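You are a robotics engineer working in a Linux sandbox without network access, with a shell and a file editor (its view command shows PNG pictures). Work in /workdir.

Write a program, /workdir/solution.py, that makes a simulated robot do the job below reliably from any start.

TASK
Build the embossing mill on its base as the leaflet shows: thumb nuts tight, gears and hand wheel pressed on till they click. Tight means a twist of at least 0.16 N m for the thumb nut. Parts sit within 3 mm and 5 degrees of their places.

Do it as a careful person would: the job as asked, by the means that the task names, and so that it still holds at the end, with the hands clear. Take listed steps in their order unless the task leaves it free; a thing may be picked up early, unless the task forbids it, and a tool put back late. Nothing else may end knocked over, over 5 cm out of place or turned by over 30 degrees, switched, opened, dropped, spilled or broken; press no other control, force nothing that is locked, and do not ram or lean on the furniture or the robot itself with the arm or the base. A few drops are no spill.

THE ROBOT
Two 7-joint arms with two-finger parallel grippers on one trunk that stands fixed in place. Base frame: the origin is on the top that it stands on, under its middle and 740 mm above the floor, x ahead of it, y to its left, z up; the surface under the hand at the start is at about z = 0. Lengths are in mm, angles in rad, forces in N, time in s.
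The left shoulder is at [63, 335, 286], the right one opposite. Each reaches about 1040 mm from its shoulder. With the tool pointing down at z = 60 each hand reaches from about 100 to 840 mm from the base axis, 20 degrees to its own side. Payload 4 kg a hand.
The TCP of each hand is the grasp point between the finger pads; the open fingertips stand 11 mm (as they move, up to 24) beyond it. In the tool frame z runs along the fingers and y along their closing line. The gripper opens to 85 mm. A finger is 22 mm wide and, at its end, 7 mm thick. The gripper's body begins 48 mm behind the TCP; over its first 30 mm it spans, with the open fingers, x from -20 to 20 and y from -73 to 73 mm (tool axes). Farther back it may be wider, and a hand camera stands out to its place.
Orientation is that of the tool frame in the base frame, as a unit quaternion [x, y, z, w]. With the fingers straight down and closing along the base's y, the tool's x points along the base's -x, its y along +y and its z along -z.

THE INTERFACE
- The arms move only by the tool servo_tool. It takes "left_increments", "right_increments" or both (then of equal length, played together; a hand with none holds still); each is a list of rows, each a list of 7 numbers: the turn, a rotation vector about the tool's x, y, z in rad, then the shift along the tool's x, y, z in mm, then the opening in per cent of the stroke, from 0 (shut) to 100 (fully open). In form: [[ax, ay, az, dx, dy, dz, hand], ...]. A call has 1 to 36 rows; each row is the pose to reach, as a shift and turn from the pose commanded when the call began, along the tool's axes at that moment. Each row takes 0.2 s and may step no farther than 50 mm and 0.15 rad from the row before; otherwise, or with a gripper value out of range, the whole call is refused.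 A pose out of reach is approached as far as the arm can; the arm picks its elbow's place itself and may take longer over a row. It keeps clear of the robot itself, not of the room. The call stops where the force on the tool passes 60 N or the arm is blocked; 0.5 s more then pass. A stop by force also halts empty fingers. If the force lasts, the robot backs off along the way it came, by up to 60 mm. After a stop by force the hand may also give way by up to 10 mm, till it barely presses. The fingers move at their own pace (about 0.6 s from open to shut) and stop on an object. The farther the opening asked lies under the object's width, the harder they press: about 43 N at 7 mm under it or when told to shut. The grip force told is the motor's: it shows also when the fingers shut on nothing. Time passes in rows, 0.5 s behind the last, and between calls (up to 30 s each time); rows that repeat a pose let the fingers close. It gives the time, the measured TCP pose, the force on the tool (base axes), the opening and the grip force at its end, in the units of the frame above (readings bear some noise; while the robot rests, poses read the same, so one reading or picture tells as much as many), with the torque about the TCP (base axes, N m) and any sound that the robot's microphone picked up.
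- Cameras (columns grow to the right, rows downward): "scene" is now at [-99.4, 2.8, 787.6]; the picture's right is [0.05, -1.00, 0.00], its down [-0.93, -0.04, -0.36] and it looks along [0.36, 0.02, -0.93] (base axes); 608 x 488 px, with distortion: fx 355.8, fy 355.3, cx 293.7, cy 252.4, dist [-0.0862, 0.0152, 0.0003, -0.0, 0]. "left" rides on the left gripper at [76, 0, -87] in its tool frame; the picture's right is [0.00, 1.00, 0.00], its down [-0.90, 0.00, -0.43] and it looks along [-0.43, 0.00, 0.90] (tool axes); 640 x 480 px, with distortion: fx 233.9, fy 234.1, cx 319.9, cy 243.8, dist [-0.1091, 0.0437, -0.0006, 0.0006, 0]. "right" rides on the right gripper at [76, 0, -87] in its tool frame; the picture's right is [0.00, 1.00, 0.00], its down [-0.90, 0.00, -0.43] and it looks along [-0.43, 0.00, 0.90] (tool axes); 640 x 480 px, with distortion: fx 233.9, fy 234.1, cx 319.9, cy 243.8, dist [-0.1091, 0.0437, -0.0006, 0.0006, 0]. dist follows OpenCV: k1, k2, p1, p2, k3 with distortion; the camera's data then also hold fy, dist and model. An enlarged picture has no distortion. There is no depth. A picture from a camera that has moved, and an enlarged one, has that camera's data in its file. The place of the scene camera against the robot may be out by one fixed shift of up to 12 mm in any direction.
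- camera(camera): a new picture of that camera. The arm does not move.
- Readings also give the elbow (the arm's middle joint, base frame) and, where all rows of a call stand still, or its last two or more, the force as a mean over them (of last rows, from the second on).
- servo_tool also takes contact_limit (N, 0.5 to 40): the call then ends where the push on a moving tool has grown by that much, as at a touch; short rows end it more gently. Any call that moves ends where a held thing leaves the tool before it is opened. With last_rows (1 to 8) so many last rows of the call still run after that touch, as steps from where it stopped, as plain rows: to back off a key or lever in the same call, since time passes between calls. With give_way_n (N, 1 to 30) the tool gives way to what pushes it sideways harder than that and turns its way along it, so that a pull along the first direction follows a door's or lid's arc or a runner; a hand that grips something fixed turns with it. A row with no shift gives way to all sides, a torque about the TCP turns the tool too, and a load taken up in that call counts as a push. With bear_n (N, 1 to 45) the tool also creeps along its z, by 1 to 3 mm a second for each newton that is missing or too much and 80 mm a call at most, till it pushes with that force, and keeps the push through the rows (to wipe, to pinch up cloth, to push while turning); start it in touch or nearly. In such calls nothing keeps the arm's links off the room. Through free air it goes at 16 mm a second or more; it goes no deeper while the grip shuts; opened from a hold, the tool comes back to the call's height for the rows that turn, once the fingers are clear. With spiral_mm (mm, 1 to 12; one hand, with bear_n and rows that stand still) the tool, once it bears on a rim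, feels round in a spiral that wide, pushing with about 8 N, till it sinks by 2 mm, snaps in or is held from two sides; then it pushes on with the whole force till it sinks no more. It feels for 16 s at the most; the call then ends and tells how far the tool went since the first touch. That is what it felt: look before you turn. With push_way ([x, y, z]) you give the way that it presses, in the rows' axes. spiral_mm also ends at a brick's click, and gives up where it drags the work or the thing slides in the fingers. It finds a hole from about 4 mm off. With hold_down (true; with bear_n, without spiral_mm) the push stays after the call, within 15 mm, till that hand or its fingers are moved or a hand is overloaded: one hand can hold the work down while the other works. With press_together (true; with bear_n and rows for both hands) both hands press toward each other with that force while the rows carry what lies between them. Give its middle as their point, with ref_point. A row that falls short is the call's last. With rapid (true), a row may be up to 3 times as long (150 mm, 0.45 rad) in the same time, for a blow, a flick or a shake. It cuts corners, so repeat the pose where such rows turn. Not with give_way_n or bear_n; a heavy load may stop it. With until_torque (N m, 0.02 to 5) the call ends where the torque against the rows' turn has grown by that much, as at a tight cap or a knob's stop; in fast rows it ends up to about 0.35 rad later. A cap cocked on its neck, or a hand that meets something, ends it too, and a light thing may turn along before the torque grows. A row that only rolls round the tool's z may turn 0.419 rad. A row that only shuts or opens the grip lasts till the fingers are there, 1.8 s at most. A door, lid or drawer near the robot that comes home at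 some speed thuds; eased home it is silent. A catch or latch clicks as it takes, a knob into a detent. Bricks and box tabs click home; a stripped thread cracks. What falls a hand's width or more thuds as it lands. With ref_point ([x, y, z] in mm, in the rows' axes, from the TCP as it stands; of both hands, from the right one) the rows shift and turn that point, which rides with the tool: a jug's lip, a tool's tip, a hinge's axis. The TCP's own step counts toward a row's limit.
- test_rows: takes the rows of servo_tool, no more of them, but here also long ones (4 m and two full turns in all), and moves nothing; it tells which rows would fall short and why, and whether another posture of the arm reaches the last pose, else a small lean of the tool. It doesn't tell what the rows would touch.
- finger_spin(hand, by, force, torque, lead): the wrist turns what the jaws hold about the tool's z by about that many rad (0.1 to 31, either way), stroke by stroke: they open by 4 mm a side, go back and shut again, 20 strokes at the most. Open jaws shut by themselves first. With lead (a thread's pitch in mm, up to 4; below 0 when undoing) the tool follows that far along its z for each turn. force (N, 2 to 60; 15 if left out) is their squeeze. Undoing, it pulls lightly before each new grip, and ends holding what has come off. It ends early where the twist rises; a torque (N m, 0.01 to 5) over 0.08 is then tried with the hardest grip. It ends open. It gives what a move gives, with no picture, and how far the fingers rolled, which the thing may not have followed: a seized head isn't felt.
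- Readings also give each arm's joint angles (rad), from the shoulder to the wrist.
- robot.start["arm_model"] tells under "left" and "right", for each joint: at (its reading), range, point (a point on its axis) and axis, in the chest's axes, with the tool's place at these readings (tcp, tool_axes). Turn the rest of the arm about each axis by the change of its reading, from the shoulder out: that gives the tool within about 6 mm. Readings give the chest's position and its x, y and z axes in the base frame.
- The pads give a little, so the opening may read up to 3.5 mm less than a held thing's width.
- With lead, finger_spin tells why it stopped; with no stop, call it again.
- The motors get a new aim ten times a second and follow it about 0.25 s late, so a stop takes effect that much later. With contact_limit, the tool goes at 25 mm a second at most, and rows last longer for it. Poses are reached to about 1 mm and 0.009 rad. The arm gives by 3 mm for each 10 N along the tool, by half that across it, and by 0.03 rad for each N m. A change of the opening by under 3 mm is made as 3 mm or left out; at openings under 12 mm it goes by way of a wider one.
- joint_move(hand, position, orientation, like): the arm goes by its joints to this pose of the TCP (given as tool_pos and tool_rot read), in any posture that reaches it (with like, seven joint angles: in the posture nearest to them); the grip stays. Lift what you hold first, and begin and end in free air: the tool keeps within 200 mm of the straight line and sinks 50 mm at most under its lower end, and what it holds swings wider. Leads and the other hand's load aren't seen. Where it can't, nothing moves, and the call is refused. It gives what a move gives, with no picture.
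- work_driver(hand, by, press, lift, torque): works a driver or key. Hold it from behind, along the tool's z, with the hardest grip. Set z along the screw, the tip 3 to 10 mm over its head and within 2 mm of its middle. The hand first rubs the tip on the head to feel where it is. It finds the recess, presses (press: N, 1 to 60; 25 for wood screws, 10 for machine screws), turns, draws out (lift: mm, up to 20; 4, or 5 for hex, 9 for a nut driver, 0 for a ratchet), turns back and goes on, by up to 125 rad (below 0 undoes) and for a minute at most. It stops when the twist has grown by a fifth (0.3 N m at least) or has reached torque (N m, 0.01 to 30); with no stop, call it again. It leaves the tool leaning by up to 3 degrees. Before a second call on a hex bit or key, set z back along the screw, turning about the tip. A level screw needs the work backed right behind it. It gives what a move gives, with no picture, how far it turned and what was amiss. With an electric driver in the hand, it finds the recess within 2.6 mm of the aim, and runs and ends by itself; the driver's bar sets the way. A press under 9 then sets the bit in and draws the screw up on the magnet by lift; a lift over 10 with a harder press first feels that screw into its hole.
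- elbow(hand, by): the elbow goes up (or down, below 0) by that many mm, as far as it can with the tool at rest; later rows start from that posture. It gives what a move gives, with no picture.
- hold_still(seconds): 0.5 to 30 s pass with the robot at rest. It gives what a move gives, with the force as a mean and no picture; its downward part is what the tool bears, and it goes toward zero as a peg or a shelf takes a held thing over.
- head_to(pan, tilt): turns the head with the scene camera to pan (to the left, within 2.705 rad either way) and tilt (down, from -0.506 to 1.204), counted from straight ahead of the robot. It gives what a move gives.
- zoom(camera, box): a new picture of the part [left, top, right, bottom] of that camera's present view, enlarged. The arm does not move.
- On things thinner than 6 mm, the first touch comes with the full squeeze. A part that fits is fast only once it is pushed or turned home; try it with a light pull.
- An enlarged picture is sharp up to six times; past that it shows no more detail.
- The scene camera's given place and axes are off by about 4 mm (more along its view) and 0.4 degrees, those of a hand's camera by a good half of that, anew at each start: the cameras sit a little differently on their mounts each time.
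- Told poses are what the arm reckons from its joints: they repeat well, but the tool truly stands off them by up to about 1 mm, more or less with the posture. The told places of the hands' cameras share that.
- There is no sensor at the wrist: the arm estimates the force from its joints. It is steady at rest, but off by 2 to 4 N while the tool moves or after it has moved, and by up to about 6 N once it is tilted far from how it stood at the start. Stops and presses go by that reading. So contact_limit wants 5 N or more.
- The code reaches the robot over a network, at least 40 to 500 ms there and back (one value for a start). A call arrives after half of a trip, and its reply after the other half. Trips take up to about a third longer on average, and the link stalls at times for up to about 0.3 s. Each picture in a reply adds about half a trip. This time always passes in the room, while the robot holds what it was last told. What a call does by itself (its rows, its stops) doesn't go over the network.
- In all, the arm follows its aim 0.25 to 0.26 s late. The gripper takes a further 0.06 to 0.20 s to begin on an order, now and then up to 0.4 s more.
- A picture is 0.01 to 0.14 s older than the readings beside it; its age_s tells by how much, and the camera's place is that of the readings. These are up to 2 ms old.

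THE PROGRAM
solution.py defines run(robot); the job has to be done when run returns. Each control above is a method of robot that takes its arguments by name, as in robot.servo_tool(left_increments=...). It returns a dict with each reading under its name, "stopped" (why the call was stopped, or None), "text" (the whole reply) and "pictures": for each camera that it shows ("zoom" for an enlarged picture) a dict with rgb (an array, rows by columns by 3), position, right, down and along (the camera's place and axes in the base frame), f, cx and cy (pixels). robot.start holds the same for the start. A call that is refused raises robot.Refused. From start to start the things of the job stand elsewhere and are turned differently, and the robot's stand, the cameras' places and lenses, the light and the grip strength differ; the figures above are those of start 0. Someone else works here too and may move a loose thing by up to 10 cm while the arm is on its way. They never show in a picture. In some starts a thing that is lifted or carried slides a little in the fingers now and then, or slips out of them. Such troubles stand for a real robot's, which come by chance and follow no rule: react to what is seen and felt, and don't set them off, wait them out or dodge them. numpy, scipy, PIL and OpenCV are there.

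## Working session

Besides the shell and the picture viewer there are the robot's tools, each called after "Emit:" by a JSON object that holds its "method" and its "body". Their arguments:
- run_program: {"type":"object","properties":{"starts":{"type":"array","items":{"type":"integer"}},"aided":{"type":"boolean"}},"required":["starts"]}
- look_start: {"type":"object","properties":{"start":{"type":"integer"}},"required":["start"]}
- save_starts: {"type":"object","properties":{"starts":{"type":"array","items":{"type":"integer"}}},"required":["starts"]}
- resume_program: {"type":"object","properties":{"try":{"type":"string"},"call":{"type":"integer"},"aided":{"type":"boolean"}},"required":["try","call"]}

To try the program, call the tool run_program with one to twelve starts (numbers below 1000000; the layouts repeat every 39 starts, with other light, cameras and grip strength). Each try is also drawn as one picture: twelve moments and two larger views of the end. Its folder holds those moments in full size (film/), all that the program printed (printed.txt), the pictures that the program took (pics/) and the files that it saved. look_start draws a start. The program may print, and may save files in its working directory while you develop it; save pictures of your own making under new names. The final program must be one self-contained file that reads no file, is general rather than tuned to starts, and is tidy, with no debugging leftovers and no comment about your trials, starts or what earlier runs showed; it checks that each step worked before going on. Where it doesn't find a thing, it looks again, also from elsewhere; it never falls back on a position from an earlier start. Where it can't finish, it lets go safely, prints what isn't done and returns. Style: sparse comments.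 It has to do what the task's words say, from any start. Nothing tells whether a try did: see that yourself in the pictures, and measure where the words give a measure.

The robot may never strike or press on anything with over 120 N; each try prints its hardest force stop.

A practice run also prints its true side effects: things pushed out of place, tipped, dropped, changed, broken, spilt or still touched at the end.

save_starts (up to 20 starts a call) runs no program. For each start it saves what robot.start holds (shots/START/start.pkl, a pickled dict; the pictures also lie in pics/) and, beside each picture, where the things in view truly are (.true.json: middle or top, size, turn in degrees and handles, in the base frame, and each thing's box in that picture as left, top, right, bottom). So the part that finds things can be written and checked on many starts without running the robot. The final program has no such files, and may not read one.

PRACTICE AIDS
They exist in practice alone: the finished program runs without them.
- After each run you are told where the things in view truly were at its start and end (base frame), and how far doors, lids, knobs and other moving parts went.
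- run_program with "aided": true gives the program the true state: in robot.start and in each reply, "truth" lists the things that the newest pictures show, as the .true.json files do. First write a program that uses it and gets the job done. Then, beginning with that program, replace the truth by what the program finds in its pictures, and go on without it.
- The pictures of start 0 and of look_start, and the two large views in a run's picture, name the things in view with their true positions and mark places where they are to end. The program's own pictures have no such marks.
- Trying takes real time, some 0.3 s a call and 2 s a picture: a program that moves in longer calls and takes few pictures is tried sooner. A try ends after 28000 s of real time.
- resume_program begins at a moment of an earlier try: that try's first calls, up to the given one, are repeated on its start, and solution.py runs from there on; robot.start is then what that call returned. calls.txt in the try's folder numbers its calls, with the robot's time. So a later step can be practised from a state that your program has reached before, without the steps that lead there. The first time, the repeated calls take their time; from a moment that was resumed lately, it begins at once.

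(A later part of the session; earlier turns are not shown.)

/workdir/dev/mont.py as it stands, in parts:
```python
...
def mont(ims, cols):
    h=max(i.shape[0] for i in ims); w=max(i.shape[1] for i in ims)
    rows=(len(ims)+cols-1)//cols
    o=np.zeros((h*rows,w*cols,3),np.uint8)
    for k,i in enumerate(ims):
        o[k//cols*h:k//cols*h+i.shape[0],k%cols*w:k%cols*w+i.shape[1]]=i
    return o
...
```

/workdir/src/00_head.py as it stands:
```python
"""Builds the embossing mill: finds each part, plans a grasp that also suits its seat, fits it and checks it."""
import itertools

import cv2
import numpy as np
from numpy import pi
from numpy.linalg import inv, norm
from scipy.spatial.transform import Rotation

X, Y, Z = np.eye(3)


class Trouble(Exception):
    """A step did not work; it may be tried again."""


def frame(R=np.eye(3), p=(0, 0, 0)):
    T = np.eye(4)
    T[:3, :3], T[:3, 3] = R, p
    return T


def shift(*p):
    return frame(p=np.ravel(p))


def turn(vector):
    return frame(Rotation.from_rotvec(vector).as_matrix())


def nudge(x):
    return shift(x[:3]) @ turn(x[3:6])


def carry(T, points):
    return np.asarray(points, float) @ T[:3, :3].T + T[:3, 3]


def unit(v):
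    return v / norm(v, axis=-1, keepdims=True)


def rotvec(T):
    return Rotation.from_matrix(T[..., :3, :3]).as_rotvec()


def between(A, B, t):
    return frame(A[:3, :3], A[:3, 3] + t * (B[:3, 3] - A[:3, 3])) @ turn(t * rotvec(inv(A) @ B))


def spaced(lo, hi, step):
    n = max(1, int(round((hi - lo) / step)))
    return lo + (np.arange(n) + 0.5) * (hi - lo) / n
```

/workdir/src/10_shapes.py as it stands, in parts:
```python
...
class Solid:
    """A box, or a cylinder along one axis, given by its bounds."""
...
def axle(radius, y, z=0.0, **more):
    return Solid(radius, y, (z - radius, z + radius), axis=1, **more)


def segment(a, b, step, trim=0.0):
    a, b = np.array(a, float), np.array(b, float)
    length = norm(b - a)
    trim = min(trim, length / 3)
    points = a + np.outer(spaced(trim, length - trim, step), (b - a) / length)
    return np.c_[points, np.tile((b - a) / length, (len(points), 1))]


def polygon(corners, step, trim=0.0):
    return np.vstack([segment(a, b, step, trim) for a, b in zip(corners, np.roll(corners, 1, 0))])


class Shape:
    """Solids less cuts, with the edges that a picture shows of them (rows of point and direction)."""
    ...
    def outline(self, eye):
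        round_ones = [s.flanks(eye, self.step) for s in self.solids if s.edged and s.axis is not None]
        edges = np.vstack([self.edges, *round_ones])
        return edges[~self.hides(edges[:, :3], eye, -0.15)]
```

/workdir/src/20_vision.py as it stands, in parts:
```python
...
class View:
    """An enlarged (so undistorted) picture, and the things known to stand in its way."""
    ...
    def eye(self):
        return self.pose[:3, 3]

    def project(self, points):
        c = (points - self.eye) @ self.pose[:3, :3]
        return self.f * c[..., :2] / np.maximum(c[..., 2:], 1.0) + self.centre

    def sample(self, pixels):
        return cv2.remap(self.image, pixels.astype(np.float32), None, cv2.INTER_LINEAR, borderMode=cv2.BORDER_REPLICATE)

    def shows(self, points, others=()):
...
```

View /workdir/view/t0.jpg

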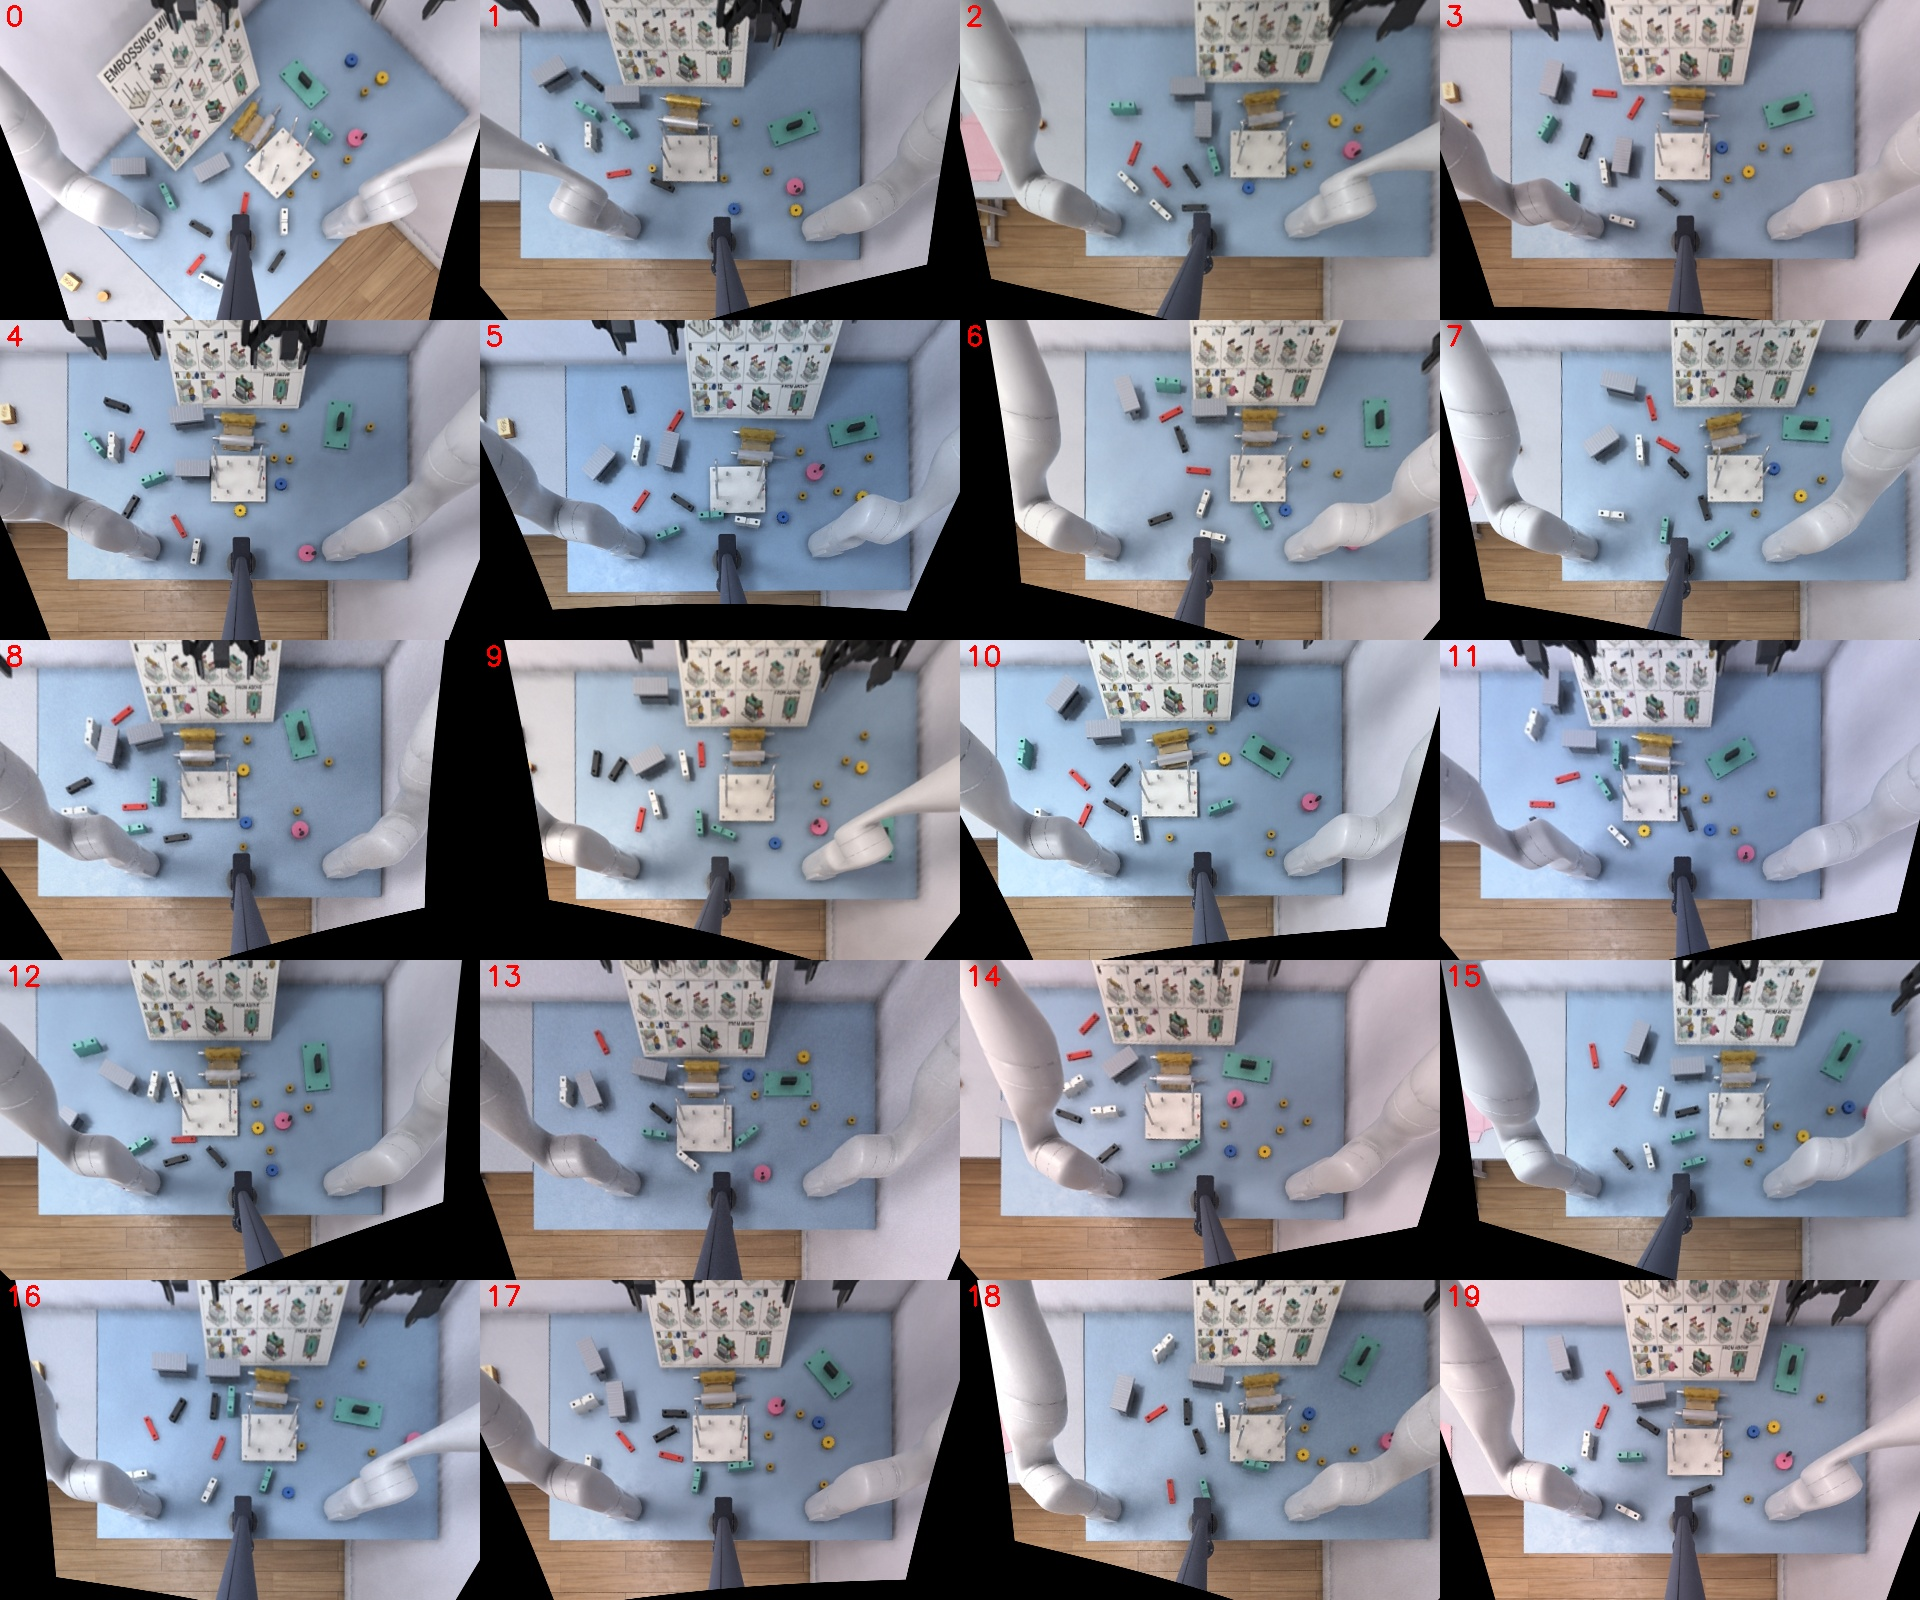

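```bash
cd /workdir && cat dev/col.py; python3 - <<'E'
import pickle,numpy as np,cv2,sys
sys.path.insert(0,'dev'); from mont import mont
s,t=pickle.load(open('runs/009_start12/tiles.pkl','rb'))
for p in t: print({k:(v if k!='rgb' else v.shape) for k,v in p.items()})
cv2.imwrite('view/a.jpg',mont([t[i]['rgb'][:,:,::-1] for i in (0,2,1,3)],2),[1,92])
E
cat runs/007_start5/calls.txt | head -20; ls runs/007_start5
```

```text
import json,pickle,numpy as np,cv2,sys
sys.path.insert(0,'dev')
from lay import proj
np.set_printoptions(precision=2,suppress=True,linewidth=170)
S={}
for s in range(39):
    d=pickle.load(open(f'shots/{s}/start.pkl','rb'))
    for c in('scene','left','right'):
        p=d['pictures'][c]; im=p['rgb'].astype(float)
        t=json.load(open(f'shots/{s}/pics/000_{c}.true.json'))['things']
        def px(P):
            u=proj(p,np.array(P,float))
            if (np.array(P)-p['position'])@p['along']<50 or not(2<u[0]<im.shape[1]-2 and 2<u[1]<(im.shape[0]-2 if c=='scene' else 270)): return None
            return cv2.getRectSubPix(p['rgb'],(1,1),tuple(u))[0,0].astype(float)
        T=[px([x,y,0]) for x in range(0,600,20) for y in range(-450,450,20)]; T=np.array([x for x in T if x is not None])
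        l=np.log(T+8); b=l[:,2]-l[:,0]; T=T[b>np.percentile(b,50)]; ref=np.median(T,0)
        S.setdefault('ref',[]).append(np.log(ref+8))
        for x in T: S.setdefault('table',[]).append(np.log(x+8)-np.log(ref+8))
        for x in t:
            a=np.radians(x['yaw']); o={'top bridge':(45,0,8),'side cheek':(0,15,40),'white bearing':(0,15,40),'thumb nut':(8,0,18)}.get(x['name'],(0,0,x['foot_top_z'][1]))
            v=px([x['centre'][0]+o[0]*np.cos(a)-o[1]*np.sin(a),x['centre'][1]+o[0]*np.sin(a)+o[1]*np.cos(a),o[2]])
            if v is not None: S.setdefault(x['name'],[]).append(np.log(v+8)-np.log(ref+8))
for k,v in S.items():
    v=np.array(v); f=np.c_[v[:,1],v[:,0]-v[:,1],v[:,2]-v[:,1]]
    print(f'{k:18}',len(v),*[np.percentile(f[:,i],[3,15,50,85,97]) for i in range(3)])
{'position': array([-94.5,  26.3, 795.5]), 'right': array([ 0.3735, -0.9276,  0.    ]), 'down': array([-0.8186, -0.3296, -0.4704]), 'along': array([ 0.4363,  0.1757, -0.8825]), 'f': 478.3, 'cx': 518.1, 'cy': 443.3, 'age_s': 0.031, 'rgb': (486, 608, 3)}
{'position': array([-94.5,  26.3, 795.5]), 'right': array([ 0.3735, -0.9276,  0.    ]), 'down': array([-0.8186, -0.3296, -0.4704]), 'along': array([ 0.4363,  0.1757, -0.8825]), 'f': 482.0, 'cx': 518.7, 'cy': 73.8, 'age_s': 0.041, 'rgb': (486, 608, 3)}
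{'position': array([-94.5,  26.3, 795.5]), 'right': array([ 0.3735, -0.9276,  0.    ]), 'down': array([-0.8186, -0.3296, -0.4704]), 'along': array([ 0.4363,  0.1757, -0.8825]), 'f': 475.9, 'cx': 56.3, 'cy': 443.1, 'age_s': 0.028, 'rgb': (486, 608, 3)}
{'position': array([-94.5,  26.3, 795.5]), 'right': array([ 0.3735, -0.9276,  0.    ]), 'down': array([-0.8186, -0.3296, -0.4704]), 'along': array([ 0.4363,  0.1757, -0.8825]), 'f': 479.2, 'cx': 55.6, 'cy': 74.1, 'age_s': 0.038, 'rgb': (486, 608, 3)}
1 2.7 s joint_move
2 3.9 s hold_still
3 4.0 s zoom
4 14.1 s joint_move
5 15.3 s hold_still
6 15.4 s zoom
7 15.7 s zoom
8 19.3 s joint_move
9 20.4 s hold_still
10 20.6 s zoom
11 29.1 s joint_move
12 30.3 s hold_still
13 30.4 s zoom
14 36.8 s joint_move
15 38.0 s hold_still
16 38.1 s zoom
17 44.2 s joint_move
18 45.3 s hold_still
19 45.5 s zoom
20 47.9 s joint_move
base0.pkl
base1.pkl
base3.pkl
base4.pkl
black0.pkl
black1.pkl
bridge0.pkl
bridge1.pkl
calls.txt
cheek0.pkl
film
film.png
g10.pkl
g100.pkl
g35.pkl
g55.pkl
gear0.pkl
gear1.pkl
gs.pkl
gside.pkl
nut1.pkl
nut2.pkl
nut3.pkl
own10.pkl
own35.pkl
own55.pkl
pad0.pkl
pics
printed.txt
roll0.pkl
roll2.pkl
solution.py
table0.pkl
table1.pkl
table2.pkl
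wheel0.pkl
wheel1.pkl
white0.pkl
white1.pkl
```

View /workdir/view/a.jpg

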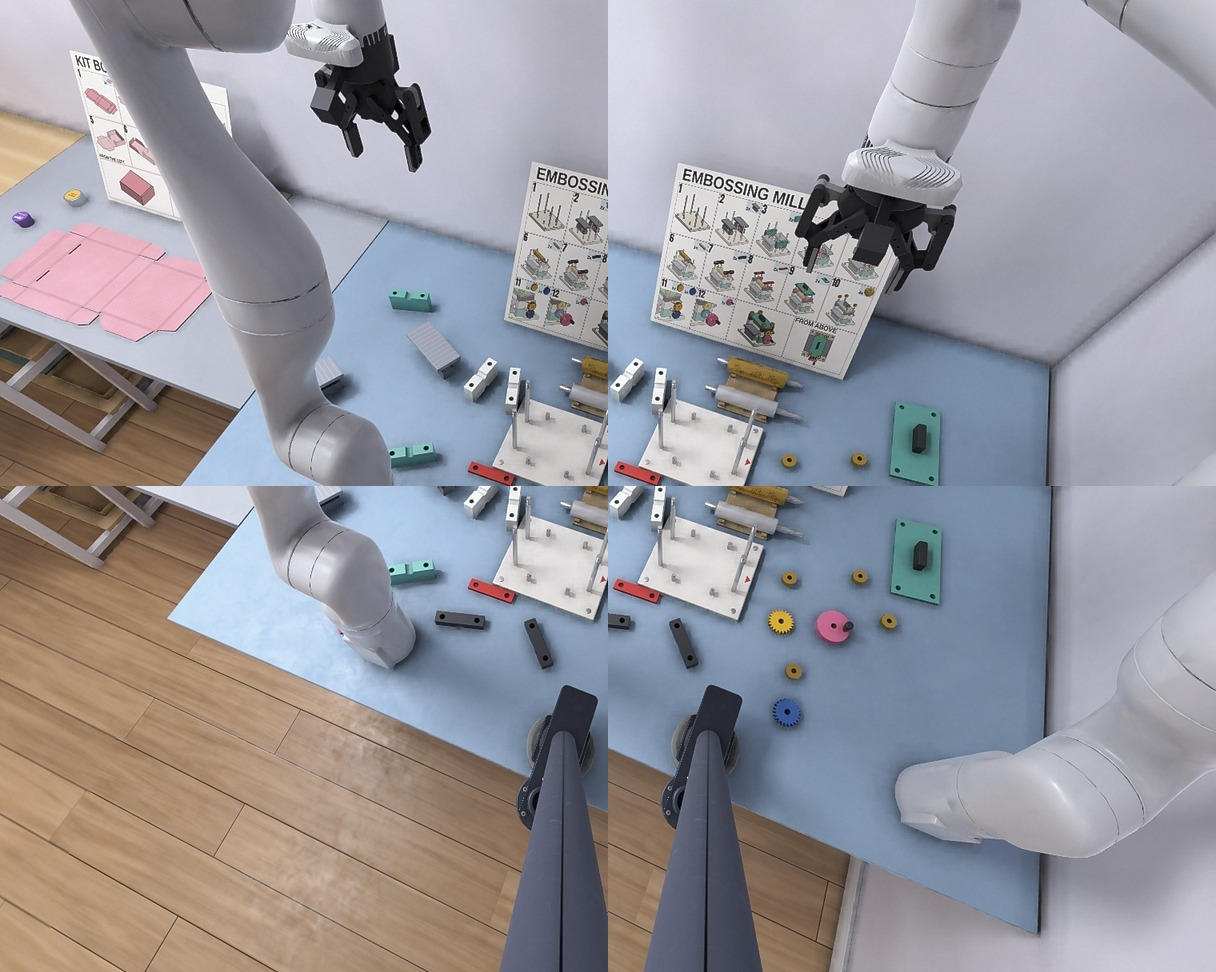

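```bash
cd /workdir && cat > src/30_parts.py <<'E'


# ---------------------------------------------------------------- the kit
# Mill frame: origin under the middle of the base, x along the feed, y along the rollers, the gears at -y.

PLATE, POST_TOP, PEG_TOP, LOWER_AXIS, UPPER_AXIS, TOOTH = 14.0, 144.0, 34.0, 54.0, 94.0, 2 * pi / 22
POSTS = [(x, y) for y in (70, -70) for x in (30, -30)]
TRIANGLE = np.array([[0, -94, PLATE], [8, -85, PLATE], [-8, -85, PLATE]])
HALF_TURN = [np.eye(4), turn(Z * pi)]


def rolls(axis, n):
    return [turn(axis * 2 * pi * k / n) for k in range(n)]


class Pinch:
    """Two opposite faces, or lines, that the pads can take: their middle, closing axis, width and extent."""

    def __init__(self, middle, axis, width, half, pose=np.eye(4)):
        grid = np.stack(np.meshgrid(*[spaced(-h, h, 1.5) for h in half]), -1).reshape(-1, 3)
        self.points, self.axis, self.width = carry(pose, grid + middle), pose[:3, :3] @ axis, width


def box_pinches(solid):
    return [Pinch(solid.mid, axis, 2 * solid.half @ axis, solid.half * (1 - axis)) for axis in np.eye(3) if solid.half @ axis < 36]


def disc_pinches(radius, z, flat):
    middle, half = Z * np.mean(z), (z[1] - z[0]) / 2
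    across = [Pinch(middle, Y, 2 * radius, (flat, 0, half), T) for T in rolls(Z, 24)[:12]]
    return across + [Pinch(middle, Z, 2 * half, (0.7 * radius, 0.7 * radius, 0))]


class Kind:
    """A sort of part. twins: turns that leave it as good on its seat; rests: how it can lie, the usual way first;
    span: the turn after which it looks the same lying so; entry: its way out of the seat until it is free;
    drop: how far above the seat it may be let go."""

    def __init__(self, name, colour, shape, pinches=(), twins=HALF_TURN, rests=(), span=pi, entry=0.0, drop=0.0):
        self.name, self.colour, self.shape, self.pinches = name, colour, shape, pinches
        self.twins, self.span, self.entry, self.drop = twins, span, entry, drop
        self.rests = []
        for vector in [0 * Z, *rests]:
            T = turn(vector) @ shift(-shape.mid)
            self.rests.append(shift(0, 0, -carry(T, shape.corners)[:, 2].min()) @ T)


def bar(name, colour, height, grooves, flips, **more):
    body = Solid(42, 10, (0, height))
    cuts = [rod(4.7, (0, height), x) for x in (-30, 30)] + [axle(6.3, 10, z) for z in grooves]
    lips = [segment((x, -10, z), (x, 10, z), 2, 1.5) for x in (-6.3, 6.3) for z in grooves]
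    twins = HALF_TURN + [shift(0, 0, height) @ turn(X * pi) @ T for T in HALF_TURN if flips]
    rests = [X * pi / 2] + [X * pi] * (not flips) + [Y * pi / 2] * (height > 10)
    return Kind(name, colour, Shape([body], cuts, lips), box_pinches(body), twins, rests, **more)


def roller(name, colour, end, **more):
    ends = [axle(6, (59, 83), painted=False), axle(6, (-83, -59), painted=False), axle(4.5, (-end, -83), painted=False)]
    pinches = [Pinch(0 * X, X, 31, (0, 45, 0))]
    return Kind(name, colour, Shape([axle(15.5, 59)] + ends), pinches, [np.eye(4)], span=2 * pi, **more)


def gear(name, colour):
    angles = (np.arange(22)[:, None] * TOOTH + [-0.09, -0.035, 0.035, 0.09]).ravel()
    rim = np.tile([18, 21.5, 21.5, 18], 22)[:, None] * np.c_[np.cos(angles), np.sin(angles), 0 * angles]
    shape = Shape([rod(21.3, (0, 12), edged=False)], [rod(4.9, (0, 12))], [polygon(rim + Z * z, 2) for z in (0, 12)])
    twins = rolls(Z, 24)
    return Kind(name, colour, shape, disc_pinches(21.4, (0, 12), 4.5), twins, span=TOOTH)


def base_shape():
    solids = [Solid(79.6, 94.6, (0, PLATE))]
    for x, y in POSTS:
        a, b = np.sign([x, y])
        solids += [rod(4, (PLATE, POST_TOP - 2), x, y, painted=False), rod(2.9, (POST_TOP - 2, POST_TOP), x, y, painted=False),
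                   rod(4, (PLATE, PEG_TOP - 3), 50 * a, 36 * b, painted=False), rod(5, (PLATE, 16), 68 * a, 83 * b, painted=False)]
    return Shape(solids, step=3)


TABLE_TOP, HANDLE = Solid(27, 57, (48, 55)), Solid(7, 25, (8, 32), painted=False)
BASE = Kind('base', 'white', base_shape())
LEAFLET = Shape([Solid((0, 4), 210, (0, 297))], step=8)
FEED_TABLE = Kind('feed table', 'grey', Shape([TABLE_TOP, Solid(6, 48, (24, 48)), Solid(14, 48, (0, 24))], step=3),
                  box_pinches(TABLE_TOP)[:1] + box_pinches(Solid(14, 48, (0, 24)))[:1], entry=PEG_TOP - PLATE, drop=2)
CHEEK = bar('side cheek', 'green', 40, [40], False, entry=POST_TOP - PLATE, drop=8)
WHITE_BEARING = bar('white bearing', 'white', 40, [0, 40], True, entry=POST_TOP - 54, drop=4)
BLACK_BEARING = bar('black bearing', 'black', 18, [0], False, entry=POST_TOP - 94, drop=12)
PAD = bar('pressure pad', 'red', 8, [], True, entry=POST_TOP - 112, drop=4)
PLAIN_ROLLER = roller('plain roller', 'grey', 113, entry=22, drop=22)
PATTERNED_ROLLER = roller('patterned roller', 'brass', 95, entry=16, drop=2)
BRIDGE = Kind('top bridge', 'green', Shape([Solid(42, 82, (0, 8)), HANDLE], [rod(4.7, (0, 8), x, y) for x, y in POSTS], step=3),
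              box_pinches(HANDLE)[:1], entry=POST_TOP - 120, drop=2)
NUT = Kind('thumb nut', 'brass', Shape([rod(12.8, (6, 18)), rod(10, (0, 6))], [rod(4.35, (0, 18))]),
           disc_pinches(12.8, (6, 18), 2), rolls(Z, 24), [X * pi], span=0.01, entry=POST_TOP - 128)
YELLOW_GEAR, BLUE_GEAR = gear('yellow gear', 'yellow'), gear('blue gear', 'blue')
WHEEL = Kind('hand wheel', 'pink', Shape([rod(28, (4, 18)), rod(9, (0, 4)), rod(3.7, (18, 24), 19, edged=False, painted=False),
                                          rod(6.8, (24, 40), 19, painted=False)], [rod(4.9, (0, 18))]),
             disc_pinches(28, (4, 18), 3), rolls(Z, 24), span=2 * pi, entry=18)
YELLOW_GEAR.entry, BLUE_GEAR.entry = 12, 30


def on_shaft(y, z):
    return shift(0, y, z) @ turn(X * pi / 2)


STEPS = [
    (FEED_TABLE, [shift(x, 0, PLATE) for x in (50, -50)]),
    (CHEEK, [shift(0, y, PLATE) for y in (70, -70)]),
    (PLAIN_ROLLER, [shift(0, 0, LOWER_AXIS)]),
    (WHITE_BEARING, [shift(0, y, 54) for y in (70, -70)]),
    (PATTERNED_ROLLER, [shift(0, 0, UPPER_AXIS)]),
    (BLACK_BEARING, [shift(0, y, 94) for y in (70, -70)]),
    (PAD, [shift(0, y, 112) for y in (70, -70)]),
    (BRIDGE, [shift(0, 0, 120)]),
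    (NUT, [shift(x, y, 128) for x, y in POSTS]),
    (YELLOW_GEAR, [on_shaft(-83, UPPER_AXIS)]),
    (BLUE_GEAR, [on_shaft(-83, LOWER_AXIS)]),
    (WHEEL, [on_shaft(-95, LOWER_AXIS)]),
]
CRADLE_HEIGHT = 6.0
for cradled in (PLAIN_ROLLER, PATTERNED_ROLLER):
    cradled.rests = [shift(0, 0, 15.5 + CRADLE_HEIGHT), shift(0, 0, 15.5)]
E
cat > src/40_detect.py <<'E'


# ---------------------------------------------------------------- finding things

# Ranges of lightness, redness and blueness, as logarithms of the ratio to the bench top's own colour.
COLOURS = {
    'bench': ((-0.9, 0.3), (-0.05, 0.05), (-0.04, 0.05)),
    'white': ((0.27, 1.2), (0.07, 0.22), (-0.24, -0.09)),
    'grey': ((-0.25, 0.42), (0.09, 0.22), (-0.16, -0.04)),
    'black': ((-2.5, -0.2), (0.09, 0.25), (-0.18, -0.02)),
    'green': ((-0.9, 0.5), (-0.55, -0.15), (-0.3, -0.08)),
    'red': ((-1.8, 0.0), (0.75, 1.8), (-0.35, -0.03)),
    'brass': ((-0.9, 0.4), (0.22, 0.5), (-1.3, -0.5)),
    'yellow': ((-0.3, 0.6), (0.25, 0.55), (-1.9, -0.8)),
    'blue': ((-1.2, 0.0), (-0.7, -0.15), (0.22, 0.8)),
    'pink': ((-0.9, 0.3), (0.5, 1.1), (0.03, 0.4)),
}


def shades(rgb):
    log = np.log(rgb + 8)
    return np.stack([log[..., 1], log[..., 0] - log[..., 1], log[..., 2] - log[..., 1]], -1)


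def paint(mask, view, corners, value=1):
    if (carry(inv(view.pose), corners)[:, 2] > 5).any():
        pixels = np.clip(view.project(corners), -2e4, 2e4)
        cv2.fillConvexPoly(mask, cv2.convexHull(np.round(pixels * 4).astype(np.int32)), value, shift=2)


class Colours:
    """Tells for each pixel of a view how well it goes with each colour."""

    def __init__(self, view, over_bench):
        self.view = view
        grid = np.stack(np.meshgrid(*map(np.arange, view.size)), -1)
        self.open = over_bench(view.ground(grid, 0)).astype(np.uint8)
        for shape, pose in view.blockers:
            self.cover(self.open, shape, pose, 0)
        shade = shades(view.image)
        some = shade[self.open > 0][::7] if self.open.sum() > 500 else shade[::5, ::5].reshape(-1, 3)
        blueness = some[:, 2] - some[:, 1]
        shade -= np.median(some[blueness >= min(np.median(blueness), np.percentile(blueness, 85) - 0.05)], 0)
        self.miss = {}
        for name, ranges in COLOURS.items():
            lo, hi = np.array(ranges, np.float32).T
            off = np.maximum(np.maximum(lo - shade, shade - hi), 0) / np.float32([0.12, 0.035, 0.035])
            self.miss[name] = norm(off, axis=-1)
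        self.least = np.min(list(self.miss.values()), 0)

    def cover(self, mask, shape, pose, value=1):
        for solid in shape.solids:
            paint(mask, self.view, carry(pose, solid.corners()), value)

    def __getitem__(self, name):
        return np.exp(-(self.miss[name] - self.least) ** 2).astype(np.float32)

    def stencil(self, shape, pose, zoom, corner, size):
        """Masks of the painted tops and of the band round the outline, for a window of the shrunken view."""
        window = self.view.window(zoom, corner)
        top, whole = np.zeros((2, size, size), np.uint8)
        for solid in sorted(shape.solids, key=lambda s: carry(pose, s.mid)[2] + 1e3 * (not s.painted and s.axis != 1)):
            corners = carry(pose, solid.corners())
            paint(whole, window, corners)
            lid = corners[corners[:, 2] > corners[:, 2].max() - 0.5]
            if solid.axis is not None and abs(pose[2, solid.axis]) < 0.7:
                lid = corners
            if solid.painted:
                paint(top, window, corners, 1)
                paint(top, window, lid, 4)
            elif solid.axis != 1:
                paint(top, window, corners, 0)
        band = cv2.dilate(whole, np.ones((7, 7), np.uint8)) - whole
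        return top.astype(np.float32), band.astype(np.float32)

    def matches(self, kind, rest, free, near=None, reach=np.inf):
        """Poses in which the part, lying in this rest, would explain the patches of its colour among the free pixels."""
        view, shape = self.view, kind.shape
        middle = carry(rest, shape.mid)
        zoom = min(1.0, norm(view.ground(view.size / 2, 0) - view.eye) / view.f / np.clip(shape.radius / 30, 1.0, 2.5))
        good, known = (cv2.resize(np.float32(a), None, fx=zoom, fy=zoom, interpolation=cv2.INTER_AREA)
                       for a in (self[kind.colour] * free, free))
        rows, columns = np.nonzero(cv2.blur(good, (7, 7)) > 0.7)
        spots = view.ground((np.c_[columns, rows] + 0.5) / zoom - 0.5, middle[2])
        if near is not None:
            spots = spots[norm(spots[:, :2] - near[:2], axis=1) < reach]
        cell = max(50.0, shape.radius)
        yaws = spaced(0, kind.span, max(0.1, 8 / shape.radius))
        while len(spots):
            spot = spots[norm(spots - spots[0], axis=1) < cell].mean(0)
            spots = spots[norm(spots - spot, axis=1) > cell][1:]
            scale = zoom * view.f / ((spot - view.eye) @ view.pose[:3, 2])
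            half, play = int(1.3 * shape.radius * scale) + 6, int(cell * scale)
            corner = np.round((view.project(spot) + 0.5) * zoom - 0.5).astype(int) - half
            crop = [cv2.warpAffine(a, np.c_[np.eye(2), play - corner], (2 * (half + play) + 1,) * 2) for a in (good, known)]
            worth = crop[0] + 0.4 * (1 - crop[1])
            scores = []
            for yaw in yaws:
                top, band = self.stencil(shape, shift(spot * (1, 1, 0)) @ turn(Z * yaw) @ rest, zoom, corner, 2 * half + 1)
                scores.append(cv2.matchTemplate(worth, top / max(top.sum(), 1) - band / max(band.sum(), 1), cv2.TM_CCORR))
            best, which = np.max(scores, 0), np.argmax(scores, 0)
            for _ in range(3):
                row, column = np.unravel_index(best.argmax(), best.shape)
                if best[row, column] < 0.4:
                    break
                place = view.ground(view.project(spot) + (np.array([column, row]) - play) / zoom, middle[2])
                yield best[row, column], shift(place * (1, 1, 0)) @ turn(Z * yaws[which[row, column]]) @ rest
                cv2.circle(best, (int(column), int(row)), int(18 * scale), 0, -1)

    def score(self, kind, pose, free):
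        """How well the colour fills the outline and stops at it, and the share of the part that is in sight."""
        view, shape = self.view, kind.shape
        spot = carry(pose, shape.mid)
        zoom = min(1.0, norm(spot - view.eye) / view.f / 1.2)
        half = int(1.3 * shape.radius * zoom * view.f / max((spot - view.eye) @ view.pose[:3, 2], 30)) + 6
        corner = np.round((view.project(spot) + 0.5) * zoom - 0.5).astype(int) - half
        top, band = self.stencil(shape, pose, zoom, corner, 2 * half + 1)
        M = np.c_[zoom * np.eye(2), (zoom - 1) / 2 - corner]
        good, known = (cv2.warpAffine(np.float32(a), M, top.shape) for a in (self[kind.colour] * free, free))
        inside, outside = ((good * m).sum() / max((known * m).sum(), 1) for m in (top, band))
        return inside - outside, (known * top).sum() / max(top.sum(), 1)
E
python3 - <<'E'
import re
s=open('/workdir/src/20_vision.py').read()
s=s.replace('''    def sample(self, pixels):''','''    def ground(self, pixels, height):
        rays = ((pixels - self.centre) / self.f) @ self.pose[:3, :2].T + self.pose[:3, 2]
        return self.eye + rays * (height - self.eye[2]) / np.minimum(rays[..., 2:], -0.02)

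    def window(self, zoom, corner):
        part = copy.copy(self)
        part.f, part.centre = self.f * zoom, (self.centre + 0.5) * zoom - 0.5 - corner
        return part

    def sample(self, pixels):''')
open('/workdir/src/20_vision.py','w').write(s)
s=open('/workdir/src/00_head.py').read()
s=s.replace('import itertools\n','import copy\nimport functools\nimport itertools\n')
open('/workdir/src/00_head.py','w').write(s)
E
cat > dev/load.py <<'E'
import sys,pickle,glob,time,json
for f in sorted(glob.glob('/workdir/src/*.py')): exec(compile(open(f).read(),f,'exec'))
sys.path.insert(0,'/workdir/dev'); from mont import mont
np.set_printoptions(precision=2,suppress=True,linewidth=160)
def L(n,d='runs/007_start5'): return pickle.load(open(f'/workdir/{d}/{n}.pkl','rb'))
def draw(v,items,k=1.0,others=()):
    im=cv2.resize(v.image[:,:,::-1].astype(np.uint8),None,fx=k,fy=k,interpolation=cv2.INTER_CUBIC)
    for shape,T in items:
        e=shape.outline(carry(inv(T),v.eye)); W=carry(T,e[:,:3]); W=W[v.shows(W,others)]
        for u in v.project(W): cv2.circle(im,tuple((((u+.5)*k-.5)*8).astype(int)),6,(0,0,255) ,-1,cv2.LINE_AA,3)
    return im
def fakezoom(p,box=None):
    H,W=p['rgb'].shape[:2]; box=np.array(box if box is not None else (0,0,W,H),float)
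    K=np.array([[p['f'],0,p['cx']],[0,p['fy'],p['cy']],[0,0,1]]); k=W/(box[2]-box[0])
    K2=np.array([[p['f']*k,0,(p['cx']-box[0])*k],[0,p['f']*k,(p['cy']-box[1])*k],[0,0,1]])
    m=cv2.initUndistortRectifyMap(K,np.array(p['dist']),None,K2,(W,int((box[3]-box[1])*k)),cv2.CV_32FC1)
    q={n:p[n] for n in('position','right','down','along')}; q.update(f=K2[0,0],cx=K2[0,2],cy=K2[1,2],rgb=cv2.remap(p['rgb'],*m,cv2.INTER_CUBIC))
    return q
PAL=dict(bench=(200,150,100),white=(255,255,255),grey=(150,150,150),black=(0,0,0),green=(0,200,0),red=(0,0,255),brass=(0,120,160),yellow=(0,255,255),blue=(255,0,0),pink=(255,0,255))
def classes(c):
    n=list(c.miss); i=np.argmin([c.miss[k] for k in n],0); return np.array([PAL[k] for k in n],np.uint8)[i]
E
cat > dev/t1.py <<'E'
exec(open('/workdir/dev/load.py').read())
ims=[]
ob=lambda P:(np.abs(P[...,0]-300)<400)&(np.abs(P[...,1])<600)
for s in (0,12,30):
    st,t=L('tiles',f'runs/009_start{s}')
    for i in ((2,3) if s!=30 else (0,1)):
        v=View(t[i]); t0=time.time(); c=Colours(v,ob); print(time.time()-t0)
        ims+=[v.image[:,:,::-1].astype(np.uint8),classes(c)]
cv2.imwrite('view/a.jpg',cv2.resize(mont(ims,4),None,fx=.75,fy=.75,interpolation=cv2.INTER_AREA),[1,90])
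E
python3 dev/t1.py
```

```text
0.15194344520568848
0.130859375
0.10129475593566895
0.10427069664001465
0.09990501403808594
0.10142946243286133
```

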